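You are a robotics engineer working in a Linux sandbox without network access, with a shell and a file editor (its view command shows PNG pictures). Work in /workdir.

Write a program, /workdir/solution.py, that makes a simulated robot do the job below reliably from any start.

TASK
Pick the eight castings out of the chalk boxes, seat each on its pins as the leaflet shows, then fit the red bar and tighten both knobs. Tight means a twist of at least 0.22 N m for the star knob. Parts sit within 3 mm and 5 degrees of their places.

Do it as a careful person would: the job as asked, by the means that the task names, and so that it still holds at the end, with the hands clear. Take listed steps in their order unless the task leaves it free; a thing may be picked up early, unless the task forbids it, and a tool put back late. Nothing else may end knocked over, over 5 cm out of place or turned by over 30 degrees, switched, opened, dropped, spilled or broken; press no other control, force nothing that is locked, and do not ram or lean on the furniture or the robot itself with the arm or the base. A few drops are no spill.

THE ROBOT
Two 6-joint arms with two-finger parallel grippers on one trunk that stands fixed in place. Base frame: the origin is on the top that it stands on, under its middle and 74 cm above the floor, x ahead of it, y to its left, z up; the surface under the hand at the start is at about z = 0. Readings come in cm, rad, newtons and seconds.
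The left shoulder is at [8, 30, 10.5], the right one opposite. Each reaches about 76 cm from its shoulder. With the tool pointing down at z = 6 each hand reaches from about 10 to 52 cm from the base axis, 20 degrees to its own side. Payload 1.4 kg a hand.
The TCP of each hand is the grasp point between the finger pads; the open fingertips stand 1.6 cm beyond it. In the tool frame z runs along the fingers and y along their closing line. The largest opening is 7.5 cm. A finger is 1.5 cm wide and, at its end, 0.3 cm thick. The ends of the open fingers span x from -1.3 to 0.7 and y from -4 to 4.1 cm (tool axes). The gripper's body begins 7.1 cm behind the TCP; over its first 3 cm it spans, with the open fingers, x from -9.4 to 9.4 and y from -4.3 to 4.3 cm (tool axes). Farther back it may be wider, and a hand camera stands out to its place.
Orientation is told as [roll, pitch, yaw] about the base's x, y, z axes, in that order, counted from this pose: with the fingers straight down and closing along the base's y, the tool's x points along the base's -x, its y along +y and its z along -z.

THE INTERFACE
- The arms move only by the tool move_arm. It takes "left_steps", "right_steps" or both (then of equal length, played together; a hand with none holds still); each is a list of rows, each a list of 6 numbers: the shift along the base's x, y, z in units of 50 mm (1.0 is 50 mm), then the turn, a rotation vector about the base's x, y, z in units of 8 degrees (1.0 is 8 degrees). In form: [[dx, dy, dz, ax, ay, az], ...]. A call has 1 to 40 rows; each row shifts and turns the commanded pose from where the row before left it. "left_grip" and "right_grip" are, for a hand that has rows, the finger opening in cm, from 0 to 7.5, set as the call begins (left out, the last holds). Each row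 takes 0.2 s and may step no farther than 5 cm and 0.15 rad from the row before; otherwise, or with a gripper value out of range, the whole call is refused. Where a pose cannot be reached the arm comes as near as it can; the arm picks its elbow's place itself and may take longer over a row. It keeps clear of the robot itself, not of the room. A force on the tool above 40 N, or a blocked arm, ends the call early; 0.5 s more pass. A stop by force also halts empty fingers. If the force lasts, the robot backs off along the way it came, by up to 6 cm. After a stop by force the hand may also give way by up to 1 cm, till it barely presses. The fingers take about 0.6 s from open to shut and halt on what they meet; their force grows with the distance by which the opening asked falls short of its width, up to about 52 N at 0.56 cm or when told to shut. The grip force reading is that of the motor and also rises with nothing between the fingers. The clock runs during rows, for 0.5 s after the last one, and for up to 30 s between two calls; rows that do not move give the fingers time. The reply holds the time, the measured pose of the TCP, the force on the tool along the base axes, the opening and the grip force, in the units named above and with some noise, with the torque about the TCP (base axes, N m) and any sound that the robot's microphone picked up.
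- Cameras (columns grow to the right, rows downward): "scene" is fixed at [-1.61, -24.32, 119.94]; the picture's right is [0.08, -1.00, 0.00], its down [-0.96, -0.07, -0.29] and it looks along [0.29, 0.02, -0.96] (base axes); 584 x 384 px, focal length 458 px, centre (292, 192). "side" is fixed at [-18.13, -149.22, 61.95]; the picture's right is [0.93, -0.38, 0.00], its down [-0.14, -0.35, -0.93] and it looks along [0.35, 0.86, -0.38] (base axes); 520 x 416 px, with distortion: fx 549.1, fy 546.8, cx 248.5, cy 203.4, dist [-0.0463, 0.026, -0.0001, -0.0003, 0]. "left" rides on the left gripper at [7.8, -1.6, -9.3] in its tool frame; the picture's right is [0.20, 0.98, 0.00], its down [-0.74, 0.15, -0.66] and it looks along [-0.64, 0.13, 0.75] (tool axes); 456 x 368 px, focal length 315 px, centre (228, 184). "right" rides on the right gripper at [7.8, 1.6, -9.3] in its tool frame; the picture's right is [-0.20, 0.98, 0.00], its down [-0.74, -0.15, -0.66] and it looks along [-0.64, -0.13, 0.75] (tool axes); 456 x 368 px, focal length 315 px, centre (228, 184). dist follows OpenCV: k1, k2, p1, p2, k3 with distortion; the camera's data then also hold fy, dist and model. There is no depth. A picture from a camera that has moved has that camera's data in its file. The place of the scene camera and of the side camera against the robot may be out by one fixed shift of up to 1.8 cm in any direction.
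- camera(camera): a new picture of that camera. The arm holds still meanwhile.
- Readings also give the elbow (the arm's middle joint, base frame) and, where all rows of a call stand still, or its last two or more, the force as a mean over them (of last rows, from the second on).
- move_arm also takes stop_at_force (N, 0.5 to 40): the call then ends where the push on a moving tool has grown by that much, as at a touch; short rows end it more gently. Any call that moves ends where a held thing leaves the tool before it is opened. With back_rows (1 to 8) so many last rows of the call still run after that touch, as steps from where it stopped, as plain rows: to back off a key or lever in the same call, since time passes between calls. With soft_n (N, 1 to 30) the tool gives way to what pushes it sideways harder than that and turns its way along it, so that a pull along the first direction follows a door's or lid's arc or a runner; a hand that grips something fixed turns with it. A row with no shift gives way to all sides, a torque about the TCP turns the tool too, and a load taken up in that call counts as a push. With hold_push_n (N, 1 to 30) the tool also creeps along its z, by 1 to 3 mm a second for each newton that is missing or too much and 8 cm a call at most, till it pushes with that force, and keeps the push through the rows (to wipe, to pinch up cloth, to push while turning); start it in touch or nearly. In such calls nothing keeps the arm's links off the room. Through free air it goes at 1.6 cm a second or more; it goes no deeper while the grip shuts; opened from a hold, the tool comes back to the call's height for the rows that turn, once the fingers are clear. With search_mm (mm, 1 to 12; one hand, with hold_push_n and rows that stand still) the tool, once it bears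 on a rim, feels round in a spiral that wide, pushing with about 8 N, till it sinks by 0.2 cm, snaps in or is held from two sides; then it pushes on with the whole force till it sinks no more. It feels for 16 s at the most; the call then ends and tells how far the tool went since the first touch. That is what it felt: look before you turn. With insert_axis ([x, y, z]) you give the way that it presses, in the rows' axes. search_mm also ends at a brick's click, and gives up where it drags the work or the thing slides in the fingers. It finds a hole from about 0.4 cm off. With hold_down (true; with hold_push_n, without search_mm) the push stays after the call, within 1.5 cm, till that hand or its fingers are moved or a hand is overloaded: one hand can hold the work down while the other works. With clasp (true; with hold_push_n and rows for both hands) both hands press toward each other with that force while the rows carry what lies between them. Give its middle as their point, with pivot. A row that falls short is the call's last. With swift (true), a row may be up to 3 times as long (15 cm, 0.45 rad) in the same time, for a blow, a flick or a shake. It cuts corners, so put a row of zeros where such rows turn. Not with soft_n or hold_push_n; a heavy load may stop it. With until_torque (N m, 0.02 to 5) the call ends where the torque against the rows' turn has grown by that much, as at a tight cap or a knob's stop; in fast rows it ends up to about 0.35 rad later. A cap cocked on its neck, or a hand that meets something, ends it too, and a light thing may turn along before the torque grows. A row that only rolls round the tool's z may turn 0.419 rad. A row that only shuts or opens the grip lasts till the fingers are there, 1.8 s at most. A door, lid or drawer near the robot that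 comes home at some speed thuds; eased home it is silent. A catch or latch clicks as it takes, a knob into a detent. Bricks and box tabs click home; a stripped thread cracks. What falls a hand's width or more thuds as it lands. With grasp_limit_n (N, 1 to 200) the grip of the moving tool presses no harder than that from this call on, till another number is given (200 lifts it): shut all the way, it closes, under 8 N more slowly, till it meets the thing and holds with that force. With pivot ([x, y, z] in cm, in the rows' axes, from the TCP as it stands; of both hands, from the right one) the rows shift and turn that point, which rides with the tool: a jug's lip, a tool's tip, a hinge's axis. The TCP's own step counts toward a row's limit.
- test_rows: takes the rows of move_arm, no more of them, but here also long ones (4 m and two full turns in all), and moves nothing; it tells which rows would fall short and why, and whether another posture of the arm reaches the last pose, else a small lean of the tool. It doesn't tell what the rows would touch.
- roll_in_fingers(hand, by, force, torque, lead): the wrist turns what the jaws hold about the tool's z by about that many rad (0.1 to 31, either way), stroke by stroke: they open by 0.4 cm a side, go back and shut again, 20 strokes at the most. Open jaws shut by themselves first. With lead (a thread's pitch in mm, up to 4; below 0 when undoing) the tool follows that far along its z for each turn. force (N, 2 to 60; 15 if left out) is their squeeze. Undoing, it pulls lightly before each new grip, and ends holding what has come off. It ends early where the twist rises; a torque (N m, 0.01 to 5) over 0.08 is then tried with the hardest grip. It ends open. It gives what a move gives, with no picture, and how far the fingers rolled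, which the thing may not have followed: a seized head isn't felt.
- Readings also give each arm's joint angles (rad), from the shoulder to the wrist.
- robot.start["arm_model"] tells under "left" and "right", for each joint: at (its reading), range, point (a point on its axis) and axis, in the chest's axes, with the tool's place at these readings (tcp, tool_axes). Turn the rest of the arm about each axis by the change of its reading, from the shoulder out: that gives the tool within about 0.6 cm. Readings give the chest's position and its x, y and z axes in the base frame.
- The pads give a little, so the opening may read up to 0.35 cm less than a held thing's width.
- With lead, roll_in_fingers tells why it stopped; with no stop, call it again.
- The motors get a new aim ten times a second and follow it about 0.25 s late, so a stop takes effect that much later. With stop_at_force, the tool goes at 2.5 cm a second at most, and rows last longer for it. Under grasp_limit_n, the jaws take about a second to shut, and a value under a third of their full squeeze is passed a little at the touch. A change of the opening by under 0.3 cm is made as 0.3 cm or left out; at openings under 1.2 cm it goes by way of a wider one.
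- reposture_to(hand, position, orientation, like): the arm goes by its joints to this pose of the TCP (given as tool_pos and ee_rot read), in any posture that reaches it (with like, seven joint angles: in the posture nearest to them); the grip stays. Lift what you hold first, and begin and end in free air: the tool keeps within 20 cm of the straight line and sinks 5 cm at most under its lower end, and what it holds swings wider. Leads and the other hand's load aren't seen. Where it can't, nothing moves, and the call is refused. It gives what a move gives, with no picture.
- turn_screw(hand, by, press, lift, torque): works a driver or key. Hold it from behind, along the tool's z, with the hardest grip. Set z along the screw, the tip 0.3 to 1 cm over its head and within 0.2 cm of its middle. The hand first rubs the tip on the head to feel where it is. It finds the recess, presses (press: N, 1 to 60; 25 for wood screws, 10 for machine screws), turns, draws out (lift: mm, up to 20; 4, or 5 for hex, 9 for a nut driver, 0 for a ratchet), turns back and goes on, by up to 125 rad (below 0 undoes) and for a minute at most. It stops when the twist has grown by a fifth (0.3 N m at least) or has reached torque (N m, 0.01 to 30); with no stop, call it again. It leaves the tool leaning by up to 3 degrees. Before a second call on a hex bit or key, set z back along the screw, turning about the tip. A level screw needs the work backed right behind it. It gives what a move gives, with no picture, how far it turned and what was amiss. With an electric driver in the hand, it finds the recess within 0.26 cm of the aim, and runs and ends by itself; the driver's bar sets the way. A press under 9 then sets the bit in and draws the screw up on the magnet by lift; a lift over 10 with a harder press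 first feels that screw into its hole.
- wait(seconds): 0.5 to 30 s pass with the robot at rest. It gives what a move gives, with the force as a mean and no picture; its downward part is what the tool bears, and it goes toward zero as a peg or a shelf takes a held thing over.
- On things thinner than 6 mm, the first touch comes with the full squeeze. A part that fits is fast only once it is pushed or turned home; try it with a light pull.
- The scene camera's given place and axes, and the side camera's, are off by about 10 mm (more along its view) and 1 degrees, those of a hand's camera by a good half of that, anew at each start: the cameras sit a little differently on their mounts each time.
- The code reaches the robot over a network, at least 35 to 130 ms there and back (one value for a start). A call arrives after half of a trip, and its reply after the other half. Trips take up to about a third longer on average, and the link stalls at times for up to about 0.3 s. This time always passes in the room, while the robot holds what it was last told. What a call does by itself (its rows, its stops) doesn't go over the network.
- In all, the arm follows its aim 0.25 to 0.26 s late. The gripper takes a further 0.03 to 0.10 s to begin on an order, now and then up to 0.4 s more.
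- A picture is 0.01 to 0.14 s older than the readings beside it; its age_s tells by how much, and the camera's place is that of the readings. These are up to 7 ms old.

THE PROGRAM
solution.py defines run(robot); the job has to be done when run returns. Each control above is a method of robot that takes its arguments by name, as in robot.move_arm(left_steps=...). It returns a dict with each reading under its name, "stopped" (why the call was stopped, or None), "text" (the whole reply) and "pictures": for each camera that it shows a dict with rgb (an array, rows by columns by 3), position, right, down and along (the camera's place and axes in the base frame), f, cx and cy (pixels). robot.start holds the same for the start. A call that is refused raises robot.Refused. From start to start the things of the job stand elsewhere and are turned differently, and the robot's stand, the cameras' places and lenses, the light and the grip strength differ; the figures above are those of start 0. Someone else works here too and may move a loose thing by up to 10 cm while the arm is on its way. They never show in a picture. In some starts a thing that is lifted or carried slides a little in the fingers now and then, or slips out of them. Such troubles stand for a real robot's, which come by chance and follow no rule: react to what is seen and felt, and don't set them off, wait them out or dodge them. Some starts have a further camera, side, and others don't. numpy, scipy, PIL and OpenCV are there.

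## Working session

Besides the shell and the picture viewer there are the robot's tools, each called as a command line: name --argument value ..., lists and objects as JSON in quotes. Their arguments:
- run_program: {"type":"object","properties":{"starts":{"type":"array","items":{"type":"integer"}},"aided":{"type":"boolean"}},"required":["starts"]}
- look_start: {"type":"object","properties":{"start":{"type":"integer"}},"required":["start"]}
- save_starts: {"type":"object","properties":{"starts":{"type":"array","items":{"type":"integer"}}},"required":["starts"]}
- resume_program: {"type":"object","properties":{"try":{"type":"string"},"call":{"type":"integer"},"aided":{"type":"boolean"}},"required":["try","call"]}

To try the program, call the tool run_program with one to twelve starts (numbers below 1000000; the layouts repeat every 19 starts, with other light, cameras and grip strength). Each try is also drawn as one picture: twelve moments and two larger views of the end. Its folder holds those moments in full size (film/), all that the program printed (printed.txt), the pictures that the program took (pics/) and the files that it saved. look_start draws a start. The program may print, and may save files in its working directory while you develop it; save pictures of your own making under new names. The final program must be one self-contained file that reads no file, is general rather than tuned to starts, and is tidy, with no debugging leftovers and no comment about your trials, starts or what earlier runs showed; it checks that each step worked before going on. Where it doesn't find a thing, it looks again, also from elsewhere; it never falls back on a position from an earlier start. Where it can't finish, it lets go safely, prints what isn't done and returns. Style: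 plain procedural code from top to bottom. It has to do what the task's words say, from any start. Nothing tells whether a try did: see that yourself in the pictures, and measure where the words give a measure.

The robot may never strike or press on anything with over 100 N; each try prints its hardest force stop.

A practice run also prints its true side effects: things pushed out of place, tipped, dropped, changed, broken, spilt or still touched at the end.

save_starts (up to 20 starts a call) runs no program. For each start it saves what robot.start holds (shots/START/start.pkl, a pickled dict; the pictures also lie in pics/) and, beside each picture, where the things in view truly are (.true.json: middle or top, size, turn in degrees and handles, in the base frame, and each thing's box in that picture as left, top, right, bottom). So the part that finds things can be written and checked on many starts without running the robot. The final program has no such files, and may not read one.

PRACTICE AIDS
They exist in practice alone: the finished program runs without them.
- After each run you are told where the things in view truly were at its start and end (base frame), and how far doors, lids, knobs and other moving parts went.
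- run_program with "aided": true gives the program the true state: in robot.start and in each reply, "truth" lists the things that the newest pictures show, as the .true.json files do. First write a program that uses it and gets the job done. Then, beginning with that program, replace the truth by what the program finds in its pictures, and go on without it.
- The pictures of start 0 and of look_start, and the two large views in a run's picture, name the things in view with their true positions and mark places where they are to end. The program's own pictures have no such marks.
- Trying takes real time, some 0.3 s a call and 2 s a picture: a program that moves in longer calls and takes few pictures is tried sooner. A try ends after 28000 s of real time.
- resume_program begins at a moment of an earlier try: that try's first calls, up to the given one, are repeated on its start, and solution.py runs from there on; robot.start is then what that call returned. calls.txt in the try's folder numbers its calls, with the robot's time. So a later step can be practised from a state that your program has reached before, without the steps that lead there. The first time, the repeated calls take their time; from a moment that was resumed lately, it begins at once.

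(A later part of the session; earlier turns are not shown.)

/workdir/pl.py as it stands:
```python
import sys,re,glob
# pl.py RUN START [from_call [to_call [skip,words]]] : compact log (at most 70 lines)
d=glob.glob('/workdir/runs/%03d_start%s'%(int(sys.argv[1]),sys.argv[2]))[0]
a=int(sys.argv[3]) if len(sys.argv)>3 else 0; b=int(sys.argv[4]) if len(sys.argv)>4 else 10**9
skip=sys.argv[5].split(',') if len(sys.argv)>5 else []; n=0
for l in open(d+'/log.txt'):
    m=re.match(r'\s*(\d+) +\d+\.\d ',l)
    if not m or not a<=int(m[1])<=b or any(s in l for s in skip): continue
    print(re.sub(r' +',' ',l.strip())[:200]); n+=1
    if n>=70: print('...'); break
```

```bash
cd /workdir && cat hooks.py | head -150; cat x4.py; cat x5.py; cat t7.py | head -40; ls runs/020_start113/d | grep -v '^[0-9]' | head -30
```

```text
# development only: wraps the functions of sol.py with tracing
import pickle as _pk, time as _tm, os as _os, traceback as _tb
np.set_printoptions(precision=2,suppress=True,linewidth=200)
_S=dict(n=0,t=0.,pic=0,depth=0,calls=0,job=None)
_os.makedirs('d',exist_ok=True)
_out=open('log.txt','w')
def _p(*a): print('%4d %6.1f'%(_S['calls'],_S['t']),'  '*_S['depth']+' '.join(str(x) for x in a),flush=True,file=_out)
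def _fmt(x):
    if isinstance(x,np.ndarray) and x.shape==(4,4): return '<%.2f %.2f %.2f yaw %.1f tilt %.1f>'%(*x[:3,3],yaw_of(x if x[2,2]>0 else x@DOWN)/DEG,tilt_of(x if x[2,2]>0 else x@DOWN)/DEG)
    if isinstance(x,dict):
        if 'robot' in x or 'shade' in x: return ''
        if 'command' in x: return x['side']
        if 'relief' in x: return x['name']
        return '{'+' '.join('%s=%s'%(k,_fmt(v)) for k,v in x.items() if k not in('covariance','good'))+'}'
    if isinstance(x,(float,np.floating)): return '%.2f'%x
    if isinstance(x,list): return ''
    if isinstance(x,tuple): return '('+' '.join(_fmt(v) for v in x)+')'
    if isinstance(x,np.ndarray): return str(x).replace('\n','') if x.size<12 else ''
    return str(x)
def _trace(name,enter=True):
    f=globals().get(name)
    if f is None: return
    def g(*a,**k):
        if enter: _p(name,*[_fmt(x) for x in a]); _S['depth']+=1
        try: r=f(*a,**k)
        finally:
            if enter: _S['depth']-=1
        if r is not None or not enter: _p('=>' if enter else name,_fmt(r))
        return r
    globals()[name]=g
class _Robot:
    def __init__(s,r): s.r=r; s.start=r.start; s.Refused=r.Refused
    def __getattr__(s,n):
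        f=getattr(s.r,n)
        def g(**k):
            r=f(**k); _S['calls']+=1
            if 'time_s' in r: _S['t']=r['time_s']
            if r.get('stopped'): _p('STOPPED',r['stopped'])
            if n not in('move_arm','camera'): _p(n)
            elif n=='move_arm':
                ex=[l for l in r['text'].split('\n') if l and not l.startswith(('left_','right_','time_s','chest','left joints','right joints','stops so far'))]
                if ex: _p('TEXT',' | '.join(ex)[:400])
            _S['last']=r
            if 'truth' in r and n=='camera': _S['truth']=r['truth']
            return r
        return g
_drive=drive
def drive(job,arm,path,rest=2,touching=False,**k):
    q0=arm['q'].copy(); r=_drive(job,arm,path,rest,touching,**k); s=arm['side']
    e=tool_of(job,arm)[:3,3]-pose_at(job['belief'],s,path[-1])[:3,3]
    _p('drive',s[0],len(path),'err',e,'dq',np.degrees(arm['q']-path[-1]),'F',_S['last'][s+'_wrist_force'],'Mz',_S['last'][s+'_torque'][2],'gap',arm['gap'])
    _S.setdefault('moves',[]).append((s,q0,np.array(path),arm['q'].copy(),arm['command'].copy(),touching))
    return r
_look=look
def look(job,arm):
    p=_look(job,arm); _S['pic']+=1; p['n']=_S['pic']; _p('look #%d'%p['n'],_fmt(p['tool']))
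    _pk.dump({k:v for k,v in p.items() if k not in('colour','shade','red','blue','hidden')}|dict(belief=job['belief'].copy(),mount=arm['mount'],places=dict(job['places']),call=_S['calls']),open('d/%03d.pkl'%p['n'],'wb'))
    return p
_scene=scene_picture
def scene_picture(job):
    p=_scene(job); _S['pic']+=1; p['n']=_S['pic']; _p('scene #%d'%p['n'])
    _pk.dump({k:v for k,v in p.items() if k not in('colour','shade','red','blue')}|dict(belief=job['belief'].copy()),open('d/%03d.pkl'%p['n'],'wb'))
    return p
_mn=match_near
def match_near(pic,model,T,*a,**k):
    f=_mn(pic,model,T,*a,**k); d=untwist(inv(T)@f['pose'])
    if f['match']>.5 or a[0]!=.25:
        _p('match',_fmt(model),'%.2f seen %.2f'%(f['match'],f['seen']),'d',np.degrees(d[:3]),d[3:])
    with open('d/fits.pkl','ab') as o: _pk.dump((pic.get('n'),model['name'],inv(pic['pose'])@T,inv(pic['pose'])@f['pose'],f['match']),o)
    return f
_learn=learn
def learn(job,pic,place,fit):
    d=untwist(inv(place(job['belief']))@fit['pose']); r=_learn(job,pic,place,fit)
    if place is jig_of: _p('jig n',fit['count'],'%.2f'%fit['match'],np.degrees(d[:3]),d[3:])
    return r
_sv=survey
def survey(job,pic):
    _sv(job,pic); _p('survey',{n:_fmt(T) for n,T in job['places'].items() if n not in job['sure']},'leaflet',_fmt(job['leaflet']))
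_cal=calibrate
def calibrate(job,arm,n):
    r=_cal(job,arm,n); _p('calibrated',r,job['belief'][:4],np.degrees(job['belief'][ARM_AT[arm['side']]]),untwist(inv(arm['given_mount'])@arm['mount'])); return r
_pm=plan_move
def plan_move(job,name,*a,**k):
    r=_pm(job,name,*a,**k); m=job['models'][name]
    _p('plan',name,_fmt(job['places'][name]),_fmt(r),'' if r is None else 'lean %d cost %.1f'%(m['leans'][r['grip']]/DEG,m['costs'][r['grip']])); return r
_sf=set_fingers
def set_fingers(job,arm,opening,*a,**k):
    _sf(job,arm,opening,*a,**k); _p('fingers %.1f'%opening,'gap',arm['gap'],'force',_S['last'][arm['side']+'_grasp_force'])
_TN={'far steering arm':'left-hand steering arm','far hub carrier':'right-hand hub carrier','drop link':'drop link','far caliper bracket':'right-hand caliper bracket','near caliper bracket':'left-hand caliper bracket','wishbone':'wishbone','near steering arm':'right-hand steering arm','near hub carrier':'left-hand hub carrier','bar':'keeper bar','red bar':'keeper bar','knob':'star knob','left knob':'star knob','right knob':'star knob'}
def _true(m): return ' '.join('%s y%d t%d'%(t['centre'],t['yaw'],t['tilt']) for t in _S.get('truth',[]) if t['name']==_TN[m['name']])
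_ch=check_hold
def check_hold(job,arm,pic):
    h=arm['held']; r=_ch(job,arm,pic); d=untwist(arm['held']@inv(h)); _p('hold',r,np.degrees(d[:3]),d[3:],'TRUE',_true(arm['thing'])); return r
_ip=check_off
def check_off(job,arm,name):
    r=_ip(job,arm,name); _p('TRUE',_true(job['models'][name])); return r
_lc=locate
def locate(job,model,pics,target):
    r=_lc(job,model,pics,target); _p('pics',pics[0].get('n'),'found',borne_out(model,pics,r),apply(r,(model['relief'].max(0)+model['relief'].min(0))/2),int(tilt_of(r)/DEG),'TRUE',_true(model))
    with open('d/located.pkl','ab') as o: _pk.dump(dict(name=model['name'],pics=[p.get('n') for p in pics],T=r,target=target,places=dict(job['places']),done=set(job['done']),belief=job['belief'].copy(),leaflet=job['leaflet'],bare=job['bare'].copy(),truth=_S.get('truth'),call=_S['calls']),o)
    return r
def _checkpoint(name):
    f=globals().get(name)
    if f is None: return
    def g(job,*a,**k):
        _pk.dump({x:v for x,v in job.items() if x not in('robot','models','outlines','jig','body','close map','wide map')},open('d/job_%d.pkl'%_S['calls'],'wb'))
        _p('CHECKPOINT',name,*[_fmt(x) for x in a]); return f(job,*a,**k)
    globals()[name]=g
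for _n in ('find','pick','seat','set_down','line_up','recognise','lower','start_thread','draw_tight','check_bar_end','view_bar_end','check_off','tighten','note_setback','take','let_go','recover','set_upright','locate','plan_righting'): _trace(_n)
for _n in ('load_casting','install'): _checkpoint(_n)
def resumed(robot,path):
    job=new_job.__wrapped__(robot,path) if hasattr(new_job,'__wrapped__') else None
    return job
def load_job(robot,path):
    saved=_pk.load(open(path,'rb')); global new_arm
    keep=new_arm; new_arm=lambda start,side: saved['arms'][side]
    job=new_job(robot); new_arm=keep; job.update(saved); [(a.setdefault('in_step',True),a.setdefault('barred',False)) for a in job['arms'].values()]; draw_maps(job); _S['calls']=int(path.split('_')[-1][:-4]); return job
_run=run
def run(robot):
    t=_tm.time()
    try: (globals().get('experiment') or _run)(_Robot(robot))
    except Exception: print(_tb.format_exc()[-700:]); _p(_tb.format_exc())
    _pk.dump(_S.get('moves'),open('d/moves.pkl','wb')); _p('END real',round(_tm.time()-t),'cpu',round(_tm.process_time()))
    _out.close()
def experiment(robot):
    global seat
    start=int(_os.getcwd().split('start')[-1])
    if not 100<=start<200: return _run(robot)
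    rng=np.random.default_rng(start); real=seat; seen=set()
    def dropping(job,arm,turned):
        m=arm['thing']; name=m['name']
        if name in seen or rng.random()>.42: seen.add(name); return real(job,arm,turned)
        seen.add(name); on_jig=rng.random()<.5; spots=free_spots(job,m); goal=None
        for k in range(3000):
            if on_jig: T=jig_of(job['belief'])@m['nest']@flat(rng.normal()*3,rng.normal()*3,turned+rng.normal()*.4); tilt=rng.uniform(0,25)*(name!='red bar'); h=rng.uniform(5.5,8)
            elif len(spots): T=spots[rng.integers(len(spots))]; tilt=rng.uniform(65,110 if k<1500 else 90)*(name!='red bar') if k<2500 else 0; h=rng.uniform(2,4)
            else: break
            a=np.pi/2*(rng.random()<.3)+np.pi*rng.integers(2)+rng.normal()*.2
            T=T@turn(np.cos(a)*tilt*DEG,np.sin(a)*tilt*DEG); T=shift(z=h-apply(T,m['hull'])[:,2].min())@T
            G=(T@inv(arm['held']))[None]
            if (on_jig or abs(T[1,3]-job['belief'][1])<45) and leeway(job,arm['side'],G)[0]>.03 and clearance(job['wide map'],G,hand_points(OPEN))[0]>1.5 and G[0,2,2]<-.05: goal=G[0]; break
        if goal is None: return real(job,arm,turned)
        travel(job,arm,shift(z=2)@goal); slide(job,arm,goal)
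        if not arm['thing']: return False
        at=thing_of(job,arm); arm['thing']=None; set_fingers(job,arm,OPEN); slide(job,arm,shift(z=1)@backed(goal,4.2),.8)
        job['places'][name]=levelled(at,0.); job['fallen'].add(name); _p('DROPPED',name,'jig' if on_jig else 'table',_fmt(at))
        return False
    seat=dropping
    _run(robot)
def experiment(robot):
    job=load_job(robot,open('/workdir/resume.txt').read().strip())
    load_jig(job); clear_away(job); print('done',sorted(job['done']))
from sol import *
import pickle,glob
np.set_printoptions(precision=2,suppress=True,linewidth=200)
def getjob(path):
    import sol
    saved=pickle.load(open(path,'rb')); sol.new_arm=lambda start,side: saved['arms'][side]
    class R: start=None
    job=new_job(R); job.update(saved); draw_maps(job); return job
if __name__=='__main__':
    job=getjob('runs/007_start7/d/job_28.pkl'); name='far steering arm'; m=job['models'][name]
    draw_maps(job,name); print(job['places'][name])
    for s in SIDES:
        t=table_costs(job,s,m,job['places'][name]); f=nest_costs(job,s,m)[0]
        print(s,np.isfinite(t).sum(),np.isfinite(f).sum(),np.flatnonzero(np.isfinite(f)),np.flatnonzero(np.isfinite(t)))
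    print(len(free_spots(job,m)))
    from vis import save
    save('a',(np.dstack([job['bare']*200,job['wide map'].clip(0,5)*50,job['bare']*200]))[::-1,::-1].astype(np.uint8))
fits.pkl
job_1057.pkl
job_1081.pkl
job_1147.pkl
job_1217.pkl
job_1289.pkl
job_159.pkl
job_185.pkl
job_2066.pkl
job_23.pkl
job_278.pkl
job_300.pkl
located.pkl
moves.pkl
```

```bash
cd /workdir && cat src/50_arm.py
```

```text
# ---------------------------------------------------------------- the arms

def read_pose(reply, side):
    T = shift(*reply[side + "_tool_pos"])
    T[:3, :3] = Rotation.from_euler("xyz", reply[side + "_ee_rot"]).as_matrix()
    return T @ DOWN


def new_arm(start, side):
    tool = read_pose(start, side)
    mount = inv(tool) @ prepared(start["pictures"][side])["given"]
    return dict(side=side, q=inverse(side, tool), command=inverse(side, tool), bias=np.zeros(6), trail=TRAIL.copy(),
                gap=start[side + "_finger_gap"], given_mount=mount, mount=mount, in_step=True, barred=False,
                thing=None, held=None)


def joint_errors(errors, q):
    """How far the joints truly lie from their readings: offsets, and sag as the arm stretches."""
    forearm = np.sin(q[..., 1] + q[..., 2])
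    total = errors[:6] + np.zeros_like(q)
    total[..., 1] += errors[6] * (np.sin(q[..., 1]) + forearm - 1.3)
    total[..., 2] += errors[7] * (forearm - 0.9)
    return total


def pose_at(belief, side, q):
    errors = belief[ARM_AT[side]]
    return forward(side, q + joint_errors(errors, q)) @ turn(*errors[8:])


def tool_of(job, arm):
    return pose_at(job["belief"], arm["side"], arm["q"])


def joints_for(job, side, T):
    """The joint readings at which the tool truly has this pose."""
    errors = job["belief"][ARM_AT[side]]
    q = inverse(side, T @ turn(*-errors[8:]))
    return q - joint_errors(errors, q - errors[:6])


def body_gap(side, q):
    """How far the hand and the forearm stay from the robot's own body at a stack of joint readings."""
    tool = forward(side, q)
    out = np.stack([np.cos(q[..., 0]), np.sin(q[..., 0])], -1)
    wrist = (tool @ [-TCP_OUT, 0, -HAND, 1])[..., :2] - BASE[side]
    nearest = BASE[side] + out * np.clip(-out @ BASE[side], 0, norm(wrist, axis=-1))[..., None]
    balls, gaps = apply_each(tool, GUARDS[:, :3]), []
    for x, y, *half, rounding in BODY:
        beyond = abs(balls - [x, y, 0]) - half
        gaps.append(norm(np.maximum(beyond, 0), axis=-1) + np.minimum(beyond.max(-1), 0) - rounding - GUARDS[:, 3])
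    return np.minimum(np.min(gaps, (0, -1)), norm(nearest, axis=-1) - POST_ROOM)


def leeway(job, side, poses):
    """How far the joints stay from their limits at these poses, in rad; nearness to the body counts alike."""
    q, (low, high) = joints_for(job, side, poses), JOINT_RANGE[side]
    bend = q[..., 2] + job["belief"][ARM_AT[side]][2] - low[2]
    room = np.minimum((np.minimum(q - low, high - q) - TRAIL).min(-1), bend)
    near = (room > -0.1) & (poses[..., 0, 3] < 26)
    room[near] = np.minimum(room[near], 0.05 * (body_gap(side, q[near]) - 0.5))
    return room


def other_arm(job, arm):
    return job["arms"][SIDES[arm["side"] == "left"]]


def thing_of(job, arm):
    return tool_of(job, arm) @ arm["held"]


def send(job, arm, rows, **options):
    """One call of move_arm. False if it ended early, which leaves the command about where the arm is.

    A stop does that to both arms. A thing that has slipped out of the fingers is taken to lie below them.
    """
    reply = job["robot"].move_arm(**{arm["side"] + "_steps": rows}, **options)
    for side, each in job["arms"].items():
        each["q"] = inverse(side, read_pose(reply, side))
        each["gap"], each["twist"] = reply[side + "_finger_gap"], reply[side + "_torque"][2]
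    if arm["thing"] and arm["gap"] < 0.5:
        job["fallen"].add(arm["thing"]["name"])
        job["places"][arm["thing"]["name"]], arm["thing"] = levelled(thing_of(job, arm), 0.0), None
    barred = "out of reach" in reply["text"] and np.any(rows)
    arm["barred"] = arm["barred"] or barred
    for each in job["arms"].values():
        if reply["stopped"] or (barred and each is arm):
            each["command"], each["in_step"] = each["q"].copy(), False
    return not (reply["stopped"] or barred)


def get_in_step(job, arm):
    """Gives the arm its command outright, as rows only add to a command that an early end left unknown."""
    pose = forward(arm["side"], arm["command"]) @ DOWN
    try:
        job["robot"].reposture_to(hand=arm["side"], position=pose[:3, 3].tolist(),
                                  orientation=Rotation.from_matrix(pose[:3, :3]).as_euler("xyz").tolist())
    except job["robot"].Refused:
        return
    arm["in_step"] = send(job, arm, [[0.0] * 6])


def rows_for(arm, commands):
    """The rows of move_arm that lead through these joint commands."""
    rows = []
    for q in np.clip(commands, *JOINT_RANGE[arm["side"]]):
        before, after = forward(arm["side"], arm["command"]), forward(arm["side"], q)
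        row = np.r_[(after - before)[:3, 3] / 5, untwist(after @ inv(before))[:3] / (8 * DEG)]
        parts = int(max(norm(row[:3]), norm(row[3:])) / 0.98) + 1
        rows += [(row / parts).tolist()] * parts
        arm["command"] = q
    return rows


def sag(arm, path):
    """How far the joints give under the held thing's weight, along a path of joint readings."""
    if not arm["thing"]:
        return 0.0
    heights = forward(arm["side"], path[:, None] + 1e-3 * np.eye(7, 6))[..., 2, :] @ arm["held"][:, 3]
    return arm["thing"]["weight"] * GIVE * (heights[:, :6] - heights[:, 6:]) / 1e-3


def drive(job, arm, path, rest=2, touching=False, **options):
    """Follows a path of joint readings, each joint led by as much as it trails. False if it was stopped."""
    path = np.vstack([arm["q"], path])
    ways, way, last = np.zeros_like(path), np.zeros(6), path[0]
    for k, q in enumerate(path):
        moves = abs(q - last) * LEVER > 0.04
        ways[k] = way = np.where(moves, np.sign(q - last), way)
        last = np.where(moves, q, last)
    ways = np.where(ways == 0, ways[(ways != 0).argmax(0), np.arange(6)], ways)
    lead = ways * arm["trail"]
    lead[:, 1] *= 0.3 + 0.6 * (np.sin(path[:, 1]) + np.sin(path[:, 1] + path[:, 2]))
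    commands = np.where(ways == 0, arm["command"], path + arm["bias"] + lead + sag(arm, path))
    if "until_torque" in options:
        # The stop goes by the axis of the first row's turn, so that row only rolls.
        commands = np.vstack([arm["command"] + [0, 0, 0, 0, 0, 0.01 * ways[0, 5]], commands])
    rows = rows_for(arm, commands) + [[0.0] * 6] * rest
    if not all(send(job, arm, rows[k:k + 40], **options) for k in range(0, len(rows), 40)):
        return False
    if not touching:
        miss = np.clip(path[-1] - arm["q"], -TRAIL, TRAIL) * abs(way) * (0.5 if len(path) < 8 else 0.2)
        arm["bias"] = np.clip(0.9 * arm["bias"] + miss, -1.3 * TRAIL, 1.3 * TRAIL)
        arm["trail"] = np.clip(arm["trail"] + 0.3 * miss * way, 0.6 * TRAIL, 1.5 * TRAIL)
    return True


def slide(job, arm, goal, pace=1.0, **options):
    """Moves the tool along a straight line, by about pace cm a row."""
    start = tool_of(job, arm)
    way = untwist(inv(start) @ goal)
    count = int(max(norm(way[3:]), 25 * norm(way[:3])) / pace) + 1
    poses = np.array([start @ twist(way * k / count) for k in range(1, count + 1)])
    return drive(job, arm, joints_for(job, arm["side"], poses), **options)


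def miss_of(job, arm, goal, points):
    """How far the worst of these points of the tool lies from where the goal puts it."""
    return norm(apply(tool_of(job, arm), points) - apply(goal, points), axis=1).max()


def settle(job, arm, goal, points, tolerance, tries=4):
    for _ in range(tries):
        if miss_of(job, arm, goal, points) < tolerance or not slide(job, arm, goal):
            break


def set_fingers(job, arm, opening, force=FIRM):
    send(job, arm, [[0.0] * 6], grasp_limit_n=force, **{arm["side"] + "_grip": float(opening)})


def open_hand(job, arm):
    if arm["gap"] < OPEN - 0.5:
        set_fingers(job, arm, OPEN)


def joint_path(start, goal, lift, pace):
    """Joint readings from start to goal, drawn toward the tucked posture on the way by this share."""
    t = np.linspace(0, 1, 101)[:, None]
    swing = np.clip((t - 0.2 * lift) / (1 - 0.4 * lift), 0, 1)
    path = start + swing * (goal - start)
    path[:, 1:5] += lift * np.clip(np.minimum(t, 1 - t) / 0.25, 0, 1) * (TUCKED - path)[:, 1:5]
    length = np.r_[0, np.cumsum(norm(np.diff(path, axis=0) * np.maximum(LEVER, 37), axis=1) + 1e-6)]
    count = int(length[-1] / pace) + 3
    share = np.arange(1, count + 1) / count
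    ease = min(0.5, 2.5 / count)
    share = np.cumsum(np.minimum(np.minimum(share, 1 - share + 0.5 / count) / ease, 1))
    return np.stack([np.interp(share / share[-1] * length[-1], length, joint) for joint in path.T], 1)


def swing_to(job, arm, q):
    """Goes through free air to these joint readings, no higher than it has to."""
    best, points = None, hand_points(arm["gap"])
    if arm["thing"]:
        points = np.r_[points, apply(arm["held"], arm["thing"]["relief"][::41])]
    for lift in (0, 0.1, 0.2, 0.35, 0.5, 0.75, 1.0):
        path = np.vstack([arm["q"], joint_path(arm["q"], q, lift, 1.5)])
        poses = pose_at(job["belief"], arm["side"], path)
        room = clearance(job["wide map"], poses, points)
        room = np.minimum(room, body_gap(arm["side"], path) - 1.0)
        steps = np.arange(len(room))
        wanted = np.minimum(1.2, np.minimum(room[0] + 0.1 * steps, room[-1] + 0.1 * steps[::-1]) - 0.3)
        if best is None or (room - wanted).min() > best[0]:
            best = ((room - wanted).min(), lift)
        if best[0] >= 0:
            break
    arrived = drive(job, arm, joint_path(arm["q"], q, best[1], 3.5 if arm["thing"] else 5.0))
    if arrived and not arm["in_step"]:
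        get_in_step(job, arm)
    return arrived


def park(job, arm, posture):
    q = posture * [np.sign(BASE[arm["side"]][1]), 1, 1, 1, 1, 1]
    if abs(arm["q"] - q)[:4].max() > 0.15:
        swing_to(job, arm, np.r_[q[:5], np.clip(arm["q"][5], -1, 1)])


def travel(job, arm, goal):
    """Takes the tool to a pose in free air, once the other arm is out of its way."""
    other = other_arm(job, arm)
    if other["q"][0] * np.sign(BASE[other["side"]][1]) < ASIDE[0] - 0.2:
        park(job, other, ASIDE)
    return swing_to(job, arm, joints_for(job, arm["side"], goal))


# ---------------------------------------------------------------- room to move

def hand_points(gap):
    """Points on the fingers, the gripper's body and its camera, in tool axes."""
    fingers = [(x, way * (gap / 2 + y), z) for way in (-1, 1)
               for level in np.linspace(FINGER_SECTIONS[:-1], FINGER_SECTIONS[1:], 4).reshape(-1, 5)
               for z, back, front, inner, outer in [level]
               for x in np.linspace(back, front, 4) for y in (inner, outer)]
    body = grid_of((5.0, 2.5), (4.3, 4.3), (7.0, 3.5)) + [-TCP_OUT, 0, -14.1]
    camera = grid_of((1.6, 1.6), (3.2, 1.6), (1.5, 3.0)) + [7.8, 0, -9.3]
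    return np.r_[fingers, body, camera]


def map_cells(xy):
    return np.clip(np.rint((xy - MAP[0]) / MAP_CELL).astype(int), 0, np.array(MAP[1]) - 1)


def heights_over(heights, poses, points):
    """For each pose, how high each of these points of the tool is over what stands below it."""
    world = apply_each(poses, points)
    cells = map_cells(world[..., :2])
    return world[..., 2] - heights[cells[..., 0], cells[..., 1]]


def clearance(heights, poses, points):
    return heights_over(heights, poses, points).min(1)


def raise_map(heights, points):
    cells = map_cells(points[:, :2])
    np.maximum.at(heights, (cells[:, 0], cells[:, 1]), points[:, 2])


def disc(x, y, radius, z):
    xy = grid_of(*[(radius, MAP_CELL / 2)] * 2)
    return at_height(xy[norm(xy, axis=1) <= radius] + [x, y], z)


def leaflet_face(ends, beyond):
    """Points on the sloping front of the leaflet's stand, given the ends of its foot, and this far beyond its sides."""
    start, end = ends
    xy = grid_of((5.0, MAP_CELL / 2), (norm(end - start) / 2 + beyond, MAP_CELL / 2)) + [5, 0]
    stand = flat(*(start + end) / 2, np.arctan2(start[0] - end[0], end[1] - start[1]))
    return apply(stand, at_height(xy, 1.5 + xy[:, 0] * LEAFLET_SLOPE))


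def draw_maps(job, without=None, standing=None, trim=1.0):
    """Height maps of all that stands on the table, grown by a small margin and by a wide one.

    In the first, the leaflet's stand is taken to be shorter by trim at each end than it looks.
    """
    heights = np.zeros(MAP[1], np.float32)
    for x, y, radius, z in FIXTURES:
        raise_map(heights, disc(x, y, radius, z))
    heights[map_cells(np.array([WALL_X, 0]))[0]:] = 100
    if job["jig seen"]:
        raise_map(heights, apply(jig_of(job["belief"]), job["jig"]["relief"]))
    for name, T in job["places"].items():
        if name != without:
            raise_map(heights, apply(T, job["models"][name]["relief"]))
    if standing is not None:
        hand = apply(tool_of(job, standing), grid_of((10.0, 0.5), (5.0, 0.5), (10.0, 2.0)) - [0, 0, 10])
        raise_map(heights, at_height(hand[:, :2], 100.0))
    for key, cells, beyond in (("close map", 3, -trim), ("wide map", 13, 1.0)):
        if job["leaflet"] is not None:
            raise_map(heights, leaflet_face(job["leaflet"], beyond))
        job[key] = cv2.dilate(heights, cv2.getStructuringElement(cv2.MORPH_ELLIPSE, (cells, cells)))
```

```bash
cd /workdir && cat src/30_models.py
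```

```text
# ---------------------------------------------------------------- models of the things

def casting_shape(name):
    """Bosses, webs and nest of a casting, about the middle of its underside."""
    shape, hand, row, y = NESTS[name]
    bosses = np.array(SHAPES[shape]["bosses"], float) * [1, hand, 1, 1]
    middle = bosses[:, :2].mean(0)
    bosses[:, :2] -= middle
    grips = [(x - middle[0], hand * y - middle[1], hand * angle * DEG + half, width, cost)
             for x, y, angles, width, cost in GRIPS[shape] for angle in angles for half in (0, np.pi)]
    return dict(SHAPES[shape], name=name, bosses=bosses, grips=grips,
                nest=flat(row * ROW_X, y, np.pi * (row < 0), PAD_TOP) @ shift(*middle))


def prism(circles, foot, top, step=0.2):
    """The convex solid round these circles (x, y, radius): outline points, their normals, and its two heights."""
    circles, ring = np.array(circles, float), spokes(72)[np.arange(73) % 72]
    outer = circles[(ring @ circles[:, :2].T + circles[:, 2]).argmax(1)]
    line = outer[:, :2] + outer[:, 2:] * ring
    length = np.r_[0, np.cumsum(norm(np.diff(line, axis=0), axis=1))]
    stops = np.linspace(0, length[-1], int(length[-1] / step), endpoint=False)
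    columns = np.stack([np.interp(stops, length, column) for column in np.c_[line, ring].T], 1)
    return columns[:, :2], columns[:, 2:], foot, top


def solid(prisms):
    """A thing made of these prisms, with points all over it and its outermost points."""
    points = []
    for xy, normals, foot, top in prisms:
        inner = grid_of(*[(half, MAP_CELL / 2) for half in np.ptp(xy, axis=0) / 2]) + (xy.max(0) + xy.min(0)) / 2
        inner = inner[(inner @ normals.T <= (xy * normals).sum(1)).all(1)]
        points += [at_height(inner, foot), at_height(inner, top)]
        points += [at_height(xy, z) for z in np.linspace(foot, top, int((top - foot) / 0.2) + 2)]
    points = np.concatenate(points)
    ways = grid_of(*[(1, 0.25)] * 3)
    corners = [np.concatenate([at_height(xy[(spokes(24) @ xy.T).argmax(1)], z) for z in heights])
               for xy, _, *heights in prisms]
    return dict(prisms=prisms, relief=points, corners=np.array(corners), spread=points.var(0),
                hull=points[np.unique((ways @ points.T).argmax(1))])


def casting_model(name):
    model = casting_shape(name)
    bosses, ring = model["bosses"], spokes(RING_POINTS)
    rims = [level_edges(np.r_[b[:2] + ring * (b[3] + RIM_IN), b[:2] + ring * (b[2] - RIM_OUT)],
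                        CASTING_HEIGHT - RIM_Z, np.r_[ring, -ring]) for b in bosses]
    prisms = [prism([b[:3]], 0.0, CASTING_HEIGHT) for b in bosses]
    for i, j, half_i, half_j in model["webs"]:
        prisms += [prism([(*bosses[i, :2], half_i), (*bosses[j, :2], half_j)], 0.0, WEB_HEIGHT),
                   prism([(*bosses[i, :2], WEB_RIB[0]), (*bosses[j, :2], WEB_RIB[0])], WEB_HEIGHT, WEB_RIB[1])]
    table = grip_table(model["grips"], 0.35)
    if name == "wishbone":
        # Fingers that lean toward the wide end of the fork squeeze it out of the jaws.
        wedged = ~table["rough"] & (table["grips"][:, 0, 0] < 0)
        table["costs"][wedged] += np.where(table["leans"][wedged] > 20 * DEG, np.inf, 0.5)
    return dict(model, kind="casting", channel="shade", rims=np.concatenate(rims), weight=0.15, turns=1,
                marks=at_height(bosses[model["pinned"], :2], 0.0), entry=PIN_TOP - PAD_TOP,
                lines=[(x, y, 0.7, yaw, width) for x, y, yaw, width, _ in model["grips"]], **solid(prisms), **table)


def bar_model():
    corners = grid_of((1, 2), (1, 2))
    prisms = [prism(at_height(corners * np.subtract(BAR_HALF, 0.6), 0.6), 0.0, BAR_THICK),
              prism(at_height(corners * np.subtract(RIB_HALF, 0.1), 0.1), BAR_THICK, RIB_TOP, 0.3)]
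    grips = [(0.0, 0.0, yaw, 2 * RIB_HALF[1], 0.0) for yaw in (0, np.pi)]
    lines = [(0, 0, z, yaw, 2 * half[1]) for z, half in ((1.8, RIB_HALF), (0.4, BAR_HALF)) for yaw in (0, np.pi)]
    return dict(name="red bar", kind="bar", channel="red", polarity=-1, weight=1.0, turns=2, lines=lines,
                nest=flat(0, 0, np.pi / 2, POST_TOP), marks=np.array([(-STUD_Y, 0, 0), (STUD_Y, 0, 0)]),
                entry=STUD_TOP - POST_TOP, **solid(prisms), **grip_table(grips, BAR_THICK + 0.4))


def knob_model(name, way):
    star = [(0, 0, STAR_CORE)] + [(*LOBE_OUT * lobe, LOBE_RADIUS) for lobe in spokes(6)]
    prisms = [prism([circle], STAR_FOOT + 0.05, KNOB_HEIGHT - 0.05, 0.14) for circle in star]
    prisms.append(prism([(0, 0, KNOB_HUB)], 0.1, STAR_FOOT))
    width = 2 * (LOBE_OUT * np.sin(60 * DEG) + LOBE_RADIUS)
    grips = [(0.0, 0.0, (60 * k + off) * DEG, across, cost) for k in range(6) for off, across, cost in
             ((0, width, 0.0), (15, 3.8, ROUGH_GRIP), (30, 3.8, 3 * ROUGH_GRIP), (45, 3.8, ROUGH_GRIP))]
    lines = [(0, 0, z, k * 15 * DEG, across) for k in range(24) for z, across in ((2.1, 3.65), (0.7, 2 * KNOB_HUB))]
    return dict(name=name, kind="knob", channel="shade", polarity=1, weight=0.0, turns=24, lines=lines,
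                nest=flat(0, way * STUD_Y, 0, POST_TOP + BAR_THICK), marks=np.zeros((1, 3)),
                entry=STUD_TOP - POST_TOP - BAR_THICK, **solid(prisms), **grip_table(grips, 1.0, 0.55))


def grip_table(grips, floor, beyond=0.0):
    """Each grip at each lean, as the tool's pose on the thing, with the fingertips at height floor.

    Leaning fingers reach past the grip's middle, by beyond times the sine of their lean.
    """
    table = []
    for x, y, yaw, width, cost in grips:
        for lean in LEANS:
            pose = flat(x, y, yaw) @ shift(beyond * np.sin(lean)) @ turn(y=-lean) @ DOWN
            pose = pose @ shift(0.25 * np.sin(3 * lean), 0, -0.85)
            lowest = apply(pose, [(-0.55, 0, TIP), (0.6, 0, TIP)])[:, 2].min()
            table.append((shift(z=floor - lowest) @ pose, width, lean, cost >= ROUGH_GRIP,
                          cost + ((lean - 6 * DEG) / 0.35) ** 2))
    columns = dict(zip(("grips", "widths", "leans", "rough", "costs"), map(np.array, zip(*table))))
    return dict(columns, setbacks={side: np.zeros(len(table)) for side in SIDES})


def cover(pic, model, T):
    """1 where a thing at this pose would show in the picture."""
    mask = np.zeros(pic["shade"].shape, np.uint8)
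    corners = apply(inv(pic["pose"]) @ T, model["corners"])
    pixels = (corners[..., :2] / np.maximum(corners[..., 2:], 0.1) * pic["f"] + [pic["cx"], pic["cy"]]) * 8 - 4
    for outline, ahead in zip(pixels.astype(np.int32), corners[..., 2] > 1.5):
        if ahead.any():
            cv2.fillConvexPoly(mask, cv2.convexHull(outline[ahead]), 1, shift=3)
    return mask


def silhouette(model, pic, T):
    """The edge model of the outline that a thing at this pose shows to the camera, as if darker than all behind it."""
    eye, edges = apply(inv(T), pic["pose"][:3, 3]), []
    for xy, normals, foot, top in model["prisms"]:
        facing = ((eye[:2] - xy) * normals).sum(1) > 0
        for z, shown in ((top, eye[2] > top), (foot, eye[2] < foot)):
            rim = level_edges(xy, z, normals)
            rim[:, 2, 2] += 0.02 if z == top else -0.02
            edges.append(rim[facing != shown])
        heights = np.arange(foot + 0.1, top, 0.2)
        for k in np.flatnonzero(facing != np.roll(facing, 1)):
            points = at_height(np.tile(xy[k], (len(heights), 1)), heights)
            edges.append(edge_points(points, np.array([0, 0, 1.0]), at_height(normals[k], 0.0)))
    edges = np.concatenate(edges)
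    uv, normal = edge_pixels(pic, T, edges)
    covered = sample(cover(pic, model, T).astype(np.float32), (uv + 2.5 * normal)[None])[0]
    return edges[(covered < 0.3) | ~in_sight(pic, uv)]


def edges_of(model, pic, T):
    """A casting's bright rims; of the bar or a knob, the outline that it shows to this camera."""
    if "rims" in model:
        return model["rims"]
    edges = silhouette(model, pic, T)
    edges[:, 2] = edges[:, 0] + model["polarity"] * (edges[:, 2] - edges[:, 0])
    return edges


def outline_distance(model, xy):
    """How far points lie outside a casting's outline, seen from above."""
    bosses = model["bosses"]
    distance = (norm(xy[:, None] - bosses[:, :2], axis=2) - bosses[:, 2]).min(1)
    for i, j, half_i, half_j in model["webs"]:
        start, span = bosses[i, :2], bosses[j, :2] - bosses[i, :2]
        t = np.clip((xy - start) @ span / (span @ span), 0, 1)
        distance = np.minimum(distance, norm(xy - start - t[:, None] * span, axis=1) - half_i - t * (half_j - half_i))
    return distance


def jig_map():
    """The distance to the nearest yellow outline, on a grid of JIG_CELL over the plate."""
    xy = grid_of((PLATE_HALF[0] + 2, JIG_CELL), (PLATE_HALF[1] + 2, JIG_CELL))
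    distance = np.min([outline_distance(model, apply(inv(model["nest"]), at_height(xy, 0.0))[:, :2])
                       for model in map(casting_shape, NESTS)], 0) - OUTLINE_GAP
    return distance.reshape(len(np.unique(xy[:, 0])), -1)


def jig_model():
    """The pads, pins, posts and studs of the jig, and in its relief also the plate's top."""
    prisms = []
    for model in map(casting_shape, NESTS):
        bores = np.c_[apply(model["nest"], at_height(model["bosses"][:, :2], 0.0))[:, :2], model["bosses"][:, 3]]
        prisms += [prism([bore + [0, 0, PAD_OUT]], 0.0, PAD_TOP) for bore in bores]
        prisms += [prism([bore], PAD_TOP, top)
                   for bore, top in zip(bores[model["pinned"]], (INNER_PIN_TOP, PIN_TOP, PIN_TOP))]
    for y in (-STUD_Y, STUD_Y):
        prisms += [prism([(0, y, 1.0)], 0.0, POST_TOP), prism([(0, y, 0.4)], POST_TOP, STUD_TOP)]
    model = solid(prisms)
    plate = at_height(grid_of((PLATE_HALF[0], MAP_CELL / 2), (PLATE_HALF[1], MAP_CELL / 2)), 0.0)
    return dict(model, relief=np.r_[model["relief"], plate])


def body_model():
    """The robot's post, the feet of its arms and their plates, as far up as a hand's camera may see them."""
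    plates = [prism(at_height(grid_of((1, 2), (1, 2)) * FOOT_PLATE + BASE[side], 0.5), 0.0, 0.5) for side in SIDES]
    return solid(plates + [prism([circle], 0.0, min(height, 22.0)) for *circle, height in FIXTURES])


def finger_edges(gap):
    edges = []
    for way in (-1, 1):
        corners = (FINGER_OUTLINE + [0, gap / 2, 0]) * [1, way, 1]
        outward = [(0, way, 0), (0, way, 0), (0, 0, 1), (-0.5, -way, 0.5), (-1, -way, 0)]
        for start, end, out, count in zip(corners, corners[1:], outward, (10, 10, 3, 4, 14)):
            points = start + (np.arange(count)[:, None] + 0.5) / count * (end - start)
            edges.append(edge_points(points, (end - start) / norm(end - start), np.array(out, float)))
    return np.concatenate(edges)


def finger_mask(pic, tool, gap):
    """1 where the hand hides the view of its own camera."""
    mask = np.zeros(pic["shade"].shape, np.uint8)
    for way in (-1, 1):
        corners = [project(pic, tool, [(x, way * (gap / 2 + y), z) for x, y in
                                       ((back, inner), (front, inner), (front, outer))])
                   for z, back, front, inner, outer in FINGER_SECTIONS]
        for pair in zip(corners, corners[1:]):
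            cv2.fillConvexPoly(mask, cv2.convexHull(np.concatenate(pair).astype(np.int32)), 1)
    mask[-45:] = 1
    return cv2.dilate(mask, np.ones((7, 7), np.uint8)).astype(np.float32)
```

```bash
cd /workdir && cat t_right.py | head -50; cat dv.py | head -40; python pl.py 20 113 70 92 | cut -c1-200 | head -60
```

```text
from t_fall import *
C=cases(); found=pickle.load(open('found.pkl','rb'))
def report(tag,job,name):
    m=job['models'][name]; T=job['places'][name]
    for s in SIDES:
        t=time.time(); r=plan_righting(job,s,name,[])
        if r is None: continue
        g,w,U=r['grip'],r['width'],r['stand']; tl=lambda X:int(np.degrees(np.arccos(-X[2,2])))
        print(tag,name,'tilt %d'%(tilt_of(T)/DEG),T[:2,3],s,'%.1fs'%(time.time()-t),'grip at',g[:3,3]+.8*g[:3,2],'close',g[:3,1],'w %.1f'%w,'skew',int(np.degrees(norm(untwist(r['skew'])[:3]))),'cost %.1f'%r['cost'],'tilt',tl(T@g@r['skew']),'->',tl(U@g),'stand',int(tilt_of(U)/DEG),U[:2,3])
for i in (1,5,7,8,11,15,19,20,22,24,25,26,27):
    c=C[i]; job,pics=setup(c,{c['run']:{C[j]['name']:T for j,T in found.items() if j<i and C[j]['run']==c['run']}}); job['places'][c['name']]=found[i]
    report(i,job,c['name'])
c=C[23]; job,pics=setup(c)
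for name in ('drop link','wishbone','far steering arm','far hub carrier','far caliper bracket','left knob','red bar'):
    m=job['models'][name]
    for R in (turn(x=np.pi),turn(x=np.pi/2) if m['kind']=='casting' else turn(x=59*DEG) if m['kind']=='knob' else turn(x=143*DEG)):
        T=flat(38,-36,.7)@R; T=shift(z=-apply(T,m['hull'])[:,2].min())@T; j=dict(job,places={name:T}); report('syn',j,name)
from sol import *
import pickle,glob,sys,os
from vis import save,grid
np.set_printoptions(precision=2,suppress=True,linewidth=200)
M={n:casting_model(n) for n in NESTS}; M['bar']=M['red bar']=bar_model(); M['knob']=M['left knob']=knob_model('left knob',1); M['right knob']=knob_model('right knob',-1)
def rundir(r): return glob.glob('/workdir/runs/%03d_start%s'%(int(str(r).split('_')[0]),str(r).split('_')[1] if '_' in str(r) else '*'))[0]
def load(r,n):
    d=pickle.load(open(rundir(r)+'/d/%03d.pkl'%n,'rb')); p=prepared(d); p.update(d)
    if 'tool' in d: p['hidden']=finger_mask(p,p['tool'],p['gap'])
    return p
def fits(r):
    out=[]
    try:
        with open(rundir(r)+'/d/fits.pkl','rb') as f:
            while True: out.append(pickle.load(f))
    except (EOFError,FileNotFoundError): return out
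def draw(p,z=2,fl=()):
    im=cv2.resize(p['rgb'],None,fx=z,fy=z,interpolation=cv2.INTER_CUBIC)
    cv2.drawContours(im,cv2.findContours((cv2.resize(p['hidden'],None,fx=z,fy=z)>.5).astype(np.uint8),cv2.RETR_LIST,cv2.CHAIN_APPROX_NONE)[0],-1,(80,80,255),1)
    for m,T,c in fl:
        for u in project(p,T,edges_of(m,p,T)[:,0]): cv2.circle(im,(int(u[0]*z*4),int(u[1]*z*4)),3,c,-1,cv2.LINE_AA,2)
    cv2.putText(im,str(p.get('n','')),(5,20),0,.7,(255,255,0),2); return im
if __name__=='__main__':
    r=sys.argv[1]; F=fits(r); ims=[]; ns=[int(a) for a in sys.argv[2:]]; z=float(os.environ.get('Z',1.5 if len(ns)<=4 else 1.1))
    for n in ns:
        p=load(r,n); f=[x for x in F if x[0]==n]; f=sorted(f,key=lambda x:-x[4])[:1] if len(f)>3 else f[-1:]
        ims.append(draw(p,z,[(M[x[1]],p['pose']@x[3],(0,255,0)) for x in f]))
    H=max(i.shape[0] for i in ims);W=max(i.shape[1] for i in ims)
    save('a',grid([np.pad(i,((0,H-i.shape[0]),(0,W-i.shape[1]),(0,0))) for i in ims],min(len(ims),2 if len(ns)<=4 else 3)))
70 219.0 look #21 <23.69 3.61 13.99 yaw -22.7 tilt 0.7>
71 222.3 drive l 10 err [ 0.09 0.05 -0.02] dq [ 0.13 -0.18 0.27 -0.28 0.06 -0.02] F [1.6, -3.0, 1.0] Mz -0.06 gap 7.5
72 222.3 look #22 <24.49 -0.42 14.09 yaw 37.5 tilt 0.2>
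72 222.3 jig n 915 0.92 [-0.15 0.33 -0.56] [-0.18 0.04 -0.07]
72 222.3 jig n 743 0.79 [ 0.13 0.2 -0.07] [ 0.21 0.13 -0.11]
72 222.3 jig n 641 0.86 [ 0.23 0.54 -0.01] [ 0.01 0.15 -0.14]
72 222.3 jig n 670 0.96 [0.08 0.42 0.02] [ 0.24 -0. 0.01]
72 222.3 locate far steering arm [27.49 1.89 2.5 ]
72 222.3 pics 19 found True [28.45 -2.52 2.02] 0 TRUE [28.7, -2.0, 2.2] y78 t0
72 222.3 => <28.83 -2.11 1.02 yaw 166.7 tilt 0.5>
72 222.3 check_off left far steering arm
72 222.3 TRUE [28.7, -2.0, 2.2] y78 t0
72 222.3 => False
73 222.3 scene #23
73 222.3 plan_righting left far steering arm
73 222.3 plan_righting right far steering arm
73 222.3 => False
73 222.3 find far steering arm
73 222.3 plan far steering arm <28.83 -2.11 1.02 yaw 166.7 tilt 0.5> None
74 236.0 drive l 14 err [ 0.16 -0.1 0.03] dq [ 0.12 0.27 -0.54 0.08 -0.01 0.1 ] F [-3.9, 3.3, -0.6] Mz 0.04 gap 7.5
75 236.0 look #24 <27.77 -0.55 10.71 yaw -54.3 tilt 0.2>
75 236.0 recognise far steering arm [28.83 -2.11 2.52] 12
75 236.0 match far steering arm 0.99 seen 1.00 d [-0.06 0.34 0.5 ] [ 0.41 -0.32 0.99]
75 236.0 match far steering arm 0.97 seen 0.68 d [-0.12 -0.6 1.23] [-0.26 0.21 0.67]
75 236.0 match drop link 0.62 seen 1.00 d [ 0.11 0.14 -1.03] [-0.12 -0. -0.03]
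75 236.0 match near steering arm 0.70 seen 1.00 d [0.08 0.93 2.29] [ 0.35 -0.07 0.58]
75 236.0 match drop link 0.68 seen 1.00 d [-0.03 -0.31 1.83] [-0.07 0.18 0.37]
75 236.0 match near steering arm 0.63 seen 0.67 d [ 0.11 0.45 -0.78] [ 0.1 -0.14 0.37]
75 236.0 match near steering arm 0.51 seen 1.00 d [ 0.04 -0.29 -2.12] [-0.17 -0.18 0.32]
75 236.0 => False
76 239.5 drive l 7 err [ 0.01 -0.05 -0.05] dq [ 0.05 0.32 -0.26 0.19 -0.25 -0.33] F [2.7, -3.0, 1.4] Mz 0.02 gap 7.5
77 239.5 look #25 <23.18 5.76 17.90 yaw -54.9 tilt 9.7>
77 239.5 recognise far steering arm [28.83 -2.11 2.52] 17
77 239.5 match far steering arm 0.98 seen 1.00 d [-0.24 0.9 0.94] [ 0.51 -0.49 0.87]
77 239.5 match far steering arm 0.64 seen 1.00 d [-0.06 -0.67 -1.2 ] [-0.1 0.1 0.33]
77 239.5 match drop link 1.00 seen 0.50 d [-0.05 -0.02 0.13] [ 0.03 -0.03 0.02]
77 239.5 match near steering arm 0.68 seen 1.00 d [0.06 0.81 0.42] [ 0.15 -0.18 0.29]
77 239.5 match drop link 0.56 seen 0.99 d [-0.08 -0.03 -2.4 ] [-0.05 -0.12 0.02]
77 239.5 match near steering arm 0.62 seen 0.67 d [-0.02 -0.02 0.07] [-0. -0.01 0.03]
77 239.5 match far steering arm 0.92 seen 0.38 d [-0.06 -0.02 2.27] [-0.04 0.11 0.01]
77 239.5 match drop link 0.54 seen 1.00 d [-0.16 0.01 -0.02] [-0.05 0.11 0.18]
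77 239.5 match drop link 0.62 seen 1.00 d [ 0.09 -0.04 -0.35] [-0.14 0.14 -0.1 ]
77 239.5 match drop link 0.54 seen 1.00 d [-0.13 -0.18 1.22] [-0.03 0.06 -0.15]
77 239.5 match near caliper bracket 0.68 seen 1.00 d [ 0.03 -0.12 0.52] [-0.09 -0.03 0.17]
77 239.5 match wishbone 0.57 seen 1.00 d [-0.4 0.32 1.51] [-0.09 -0.25 -0.12]
77 239.5 => False
77 239.5 recover far steering arm <28.83 -2.11 1.02 yaw 166.7 tilt 0.5> 0.00
78 241.9 fingers 7.5 gap 7.45 force 0.2
79 246.9 drive l 19 err [-0.08 0.03 -0.03] dq [ 0.11 -0.02 0.09 -0.05 0.11 0.08] F [1.8, 2.9, 1.4] Mz 0.02 gap 7.5
80 253.7 drive r 28 err [-0.22 -0. -0.09] dq [ 0.09 -0.09 0.4 -0.04 0.39 0.03] F [-2.9, -3.8, -2.6] Mz 0.03 gap 7.45
81 253.7 look #26 <25.56 0.45 14.07 yaw -39.3 tilt 0.5>
82 256.9 drive r 10 err [ 0.09 0.05 -0.13] dq [-0.04 0.53 -0.39 0.19 -0.06 0.01] F [-2.2, -3.1, -3.0] Mz -0.04 gap 7.45
83 256.9 look #27 <25.16 -3.52 14.00 yaw 20.6 tilt 0.4>
84 260.2 drive r 10 err [0.09 0. 0.07] dq [-0.07 0.07 -0.26 0.11 -0.05 0.14] F [2.4, 3.7, 2.4] Mz -0.04 gap 7.45
85 260.2 look #28 <28.25 -6.16 14.21 yaw 80.8 tilt 0.1>
86 263.5 drive r 10 err [ 0.03 -0.05 -0.07] dq [ 0.01 -0.02 0.23 -0.18 -0.21 -0.06] F [2.7, 2.6, 1.7] Mz -0.05 gap 7.45
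87 263.5 look #29 <32.00 -4.78 14.04 yaw 140.6 tilt 0.2>
87 263.5 jig n 1040 0.89 [-0.02 0.19 0.12] [-0.17 0.17 -0. ]
87 263.5 jig n 1102 0.96 [-0.03 0.03 0.24] [-0.14 -0.06 -0.01]
87 263.5 jig n 738 0.99 [ 0.56 -0.03 0.17] [ 0.04 -0. -0.02]
```

```bash
cd /workdir && grep -a "pics [0-9]" runs/020_start114/log.txt | head -2 | cut -c1-150; python dv.py 20_113 21 22 24 28 && cp v/a.png v/b.png && python dv.py 20_114 25 26 27 28 && cp v/a.png v/c.png && python dv.py 20_122 59 60 61 62
```

```text
  87  221.6     pics 25 found True [ 40.86 -18.31   1.98] 0 TRUE [41.2, -17.8, 2.2] y-82 t0
 100  254.5       pics 32 found True [ 40.89 -18.32   1.95] 0 TRUE [41.2, -17.8, 2.2] y-82 t0
```

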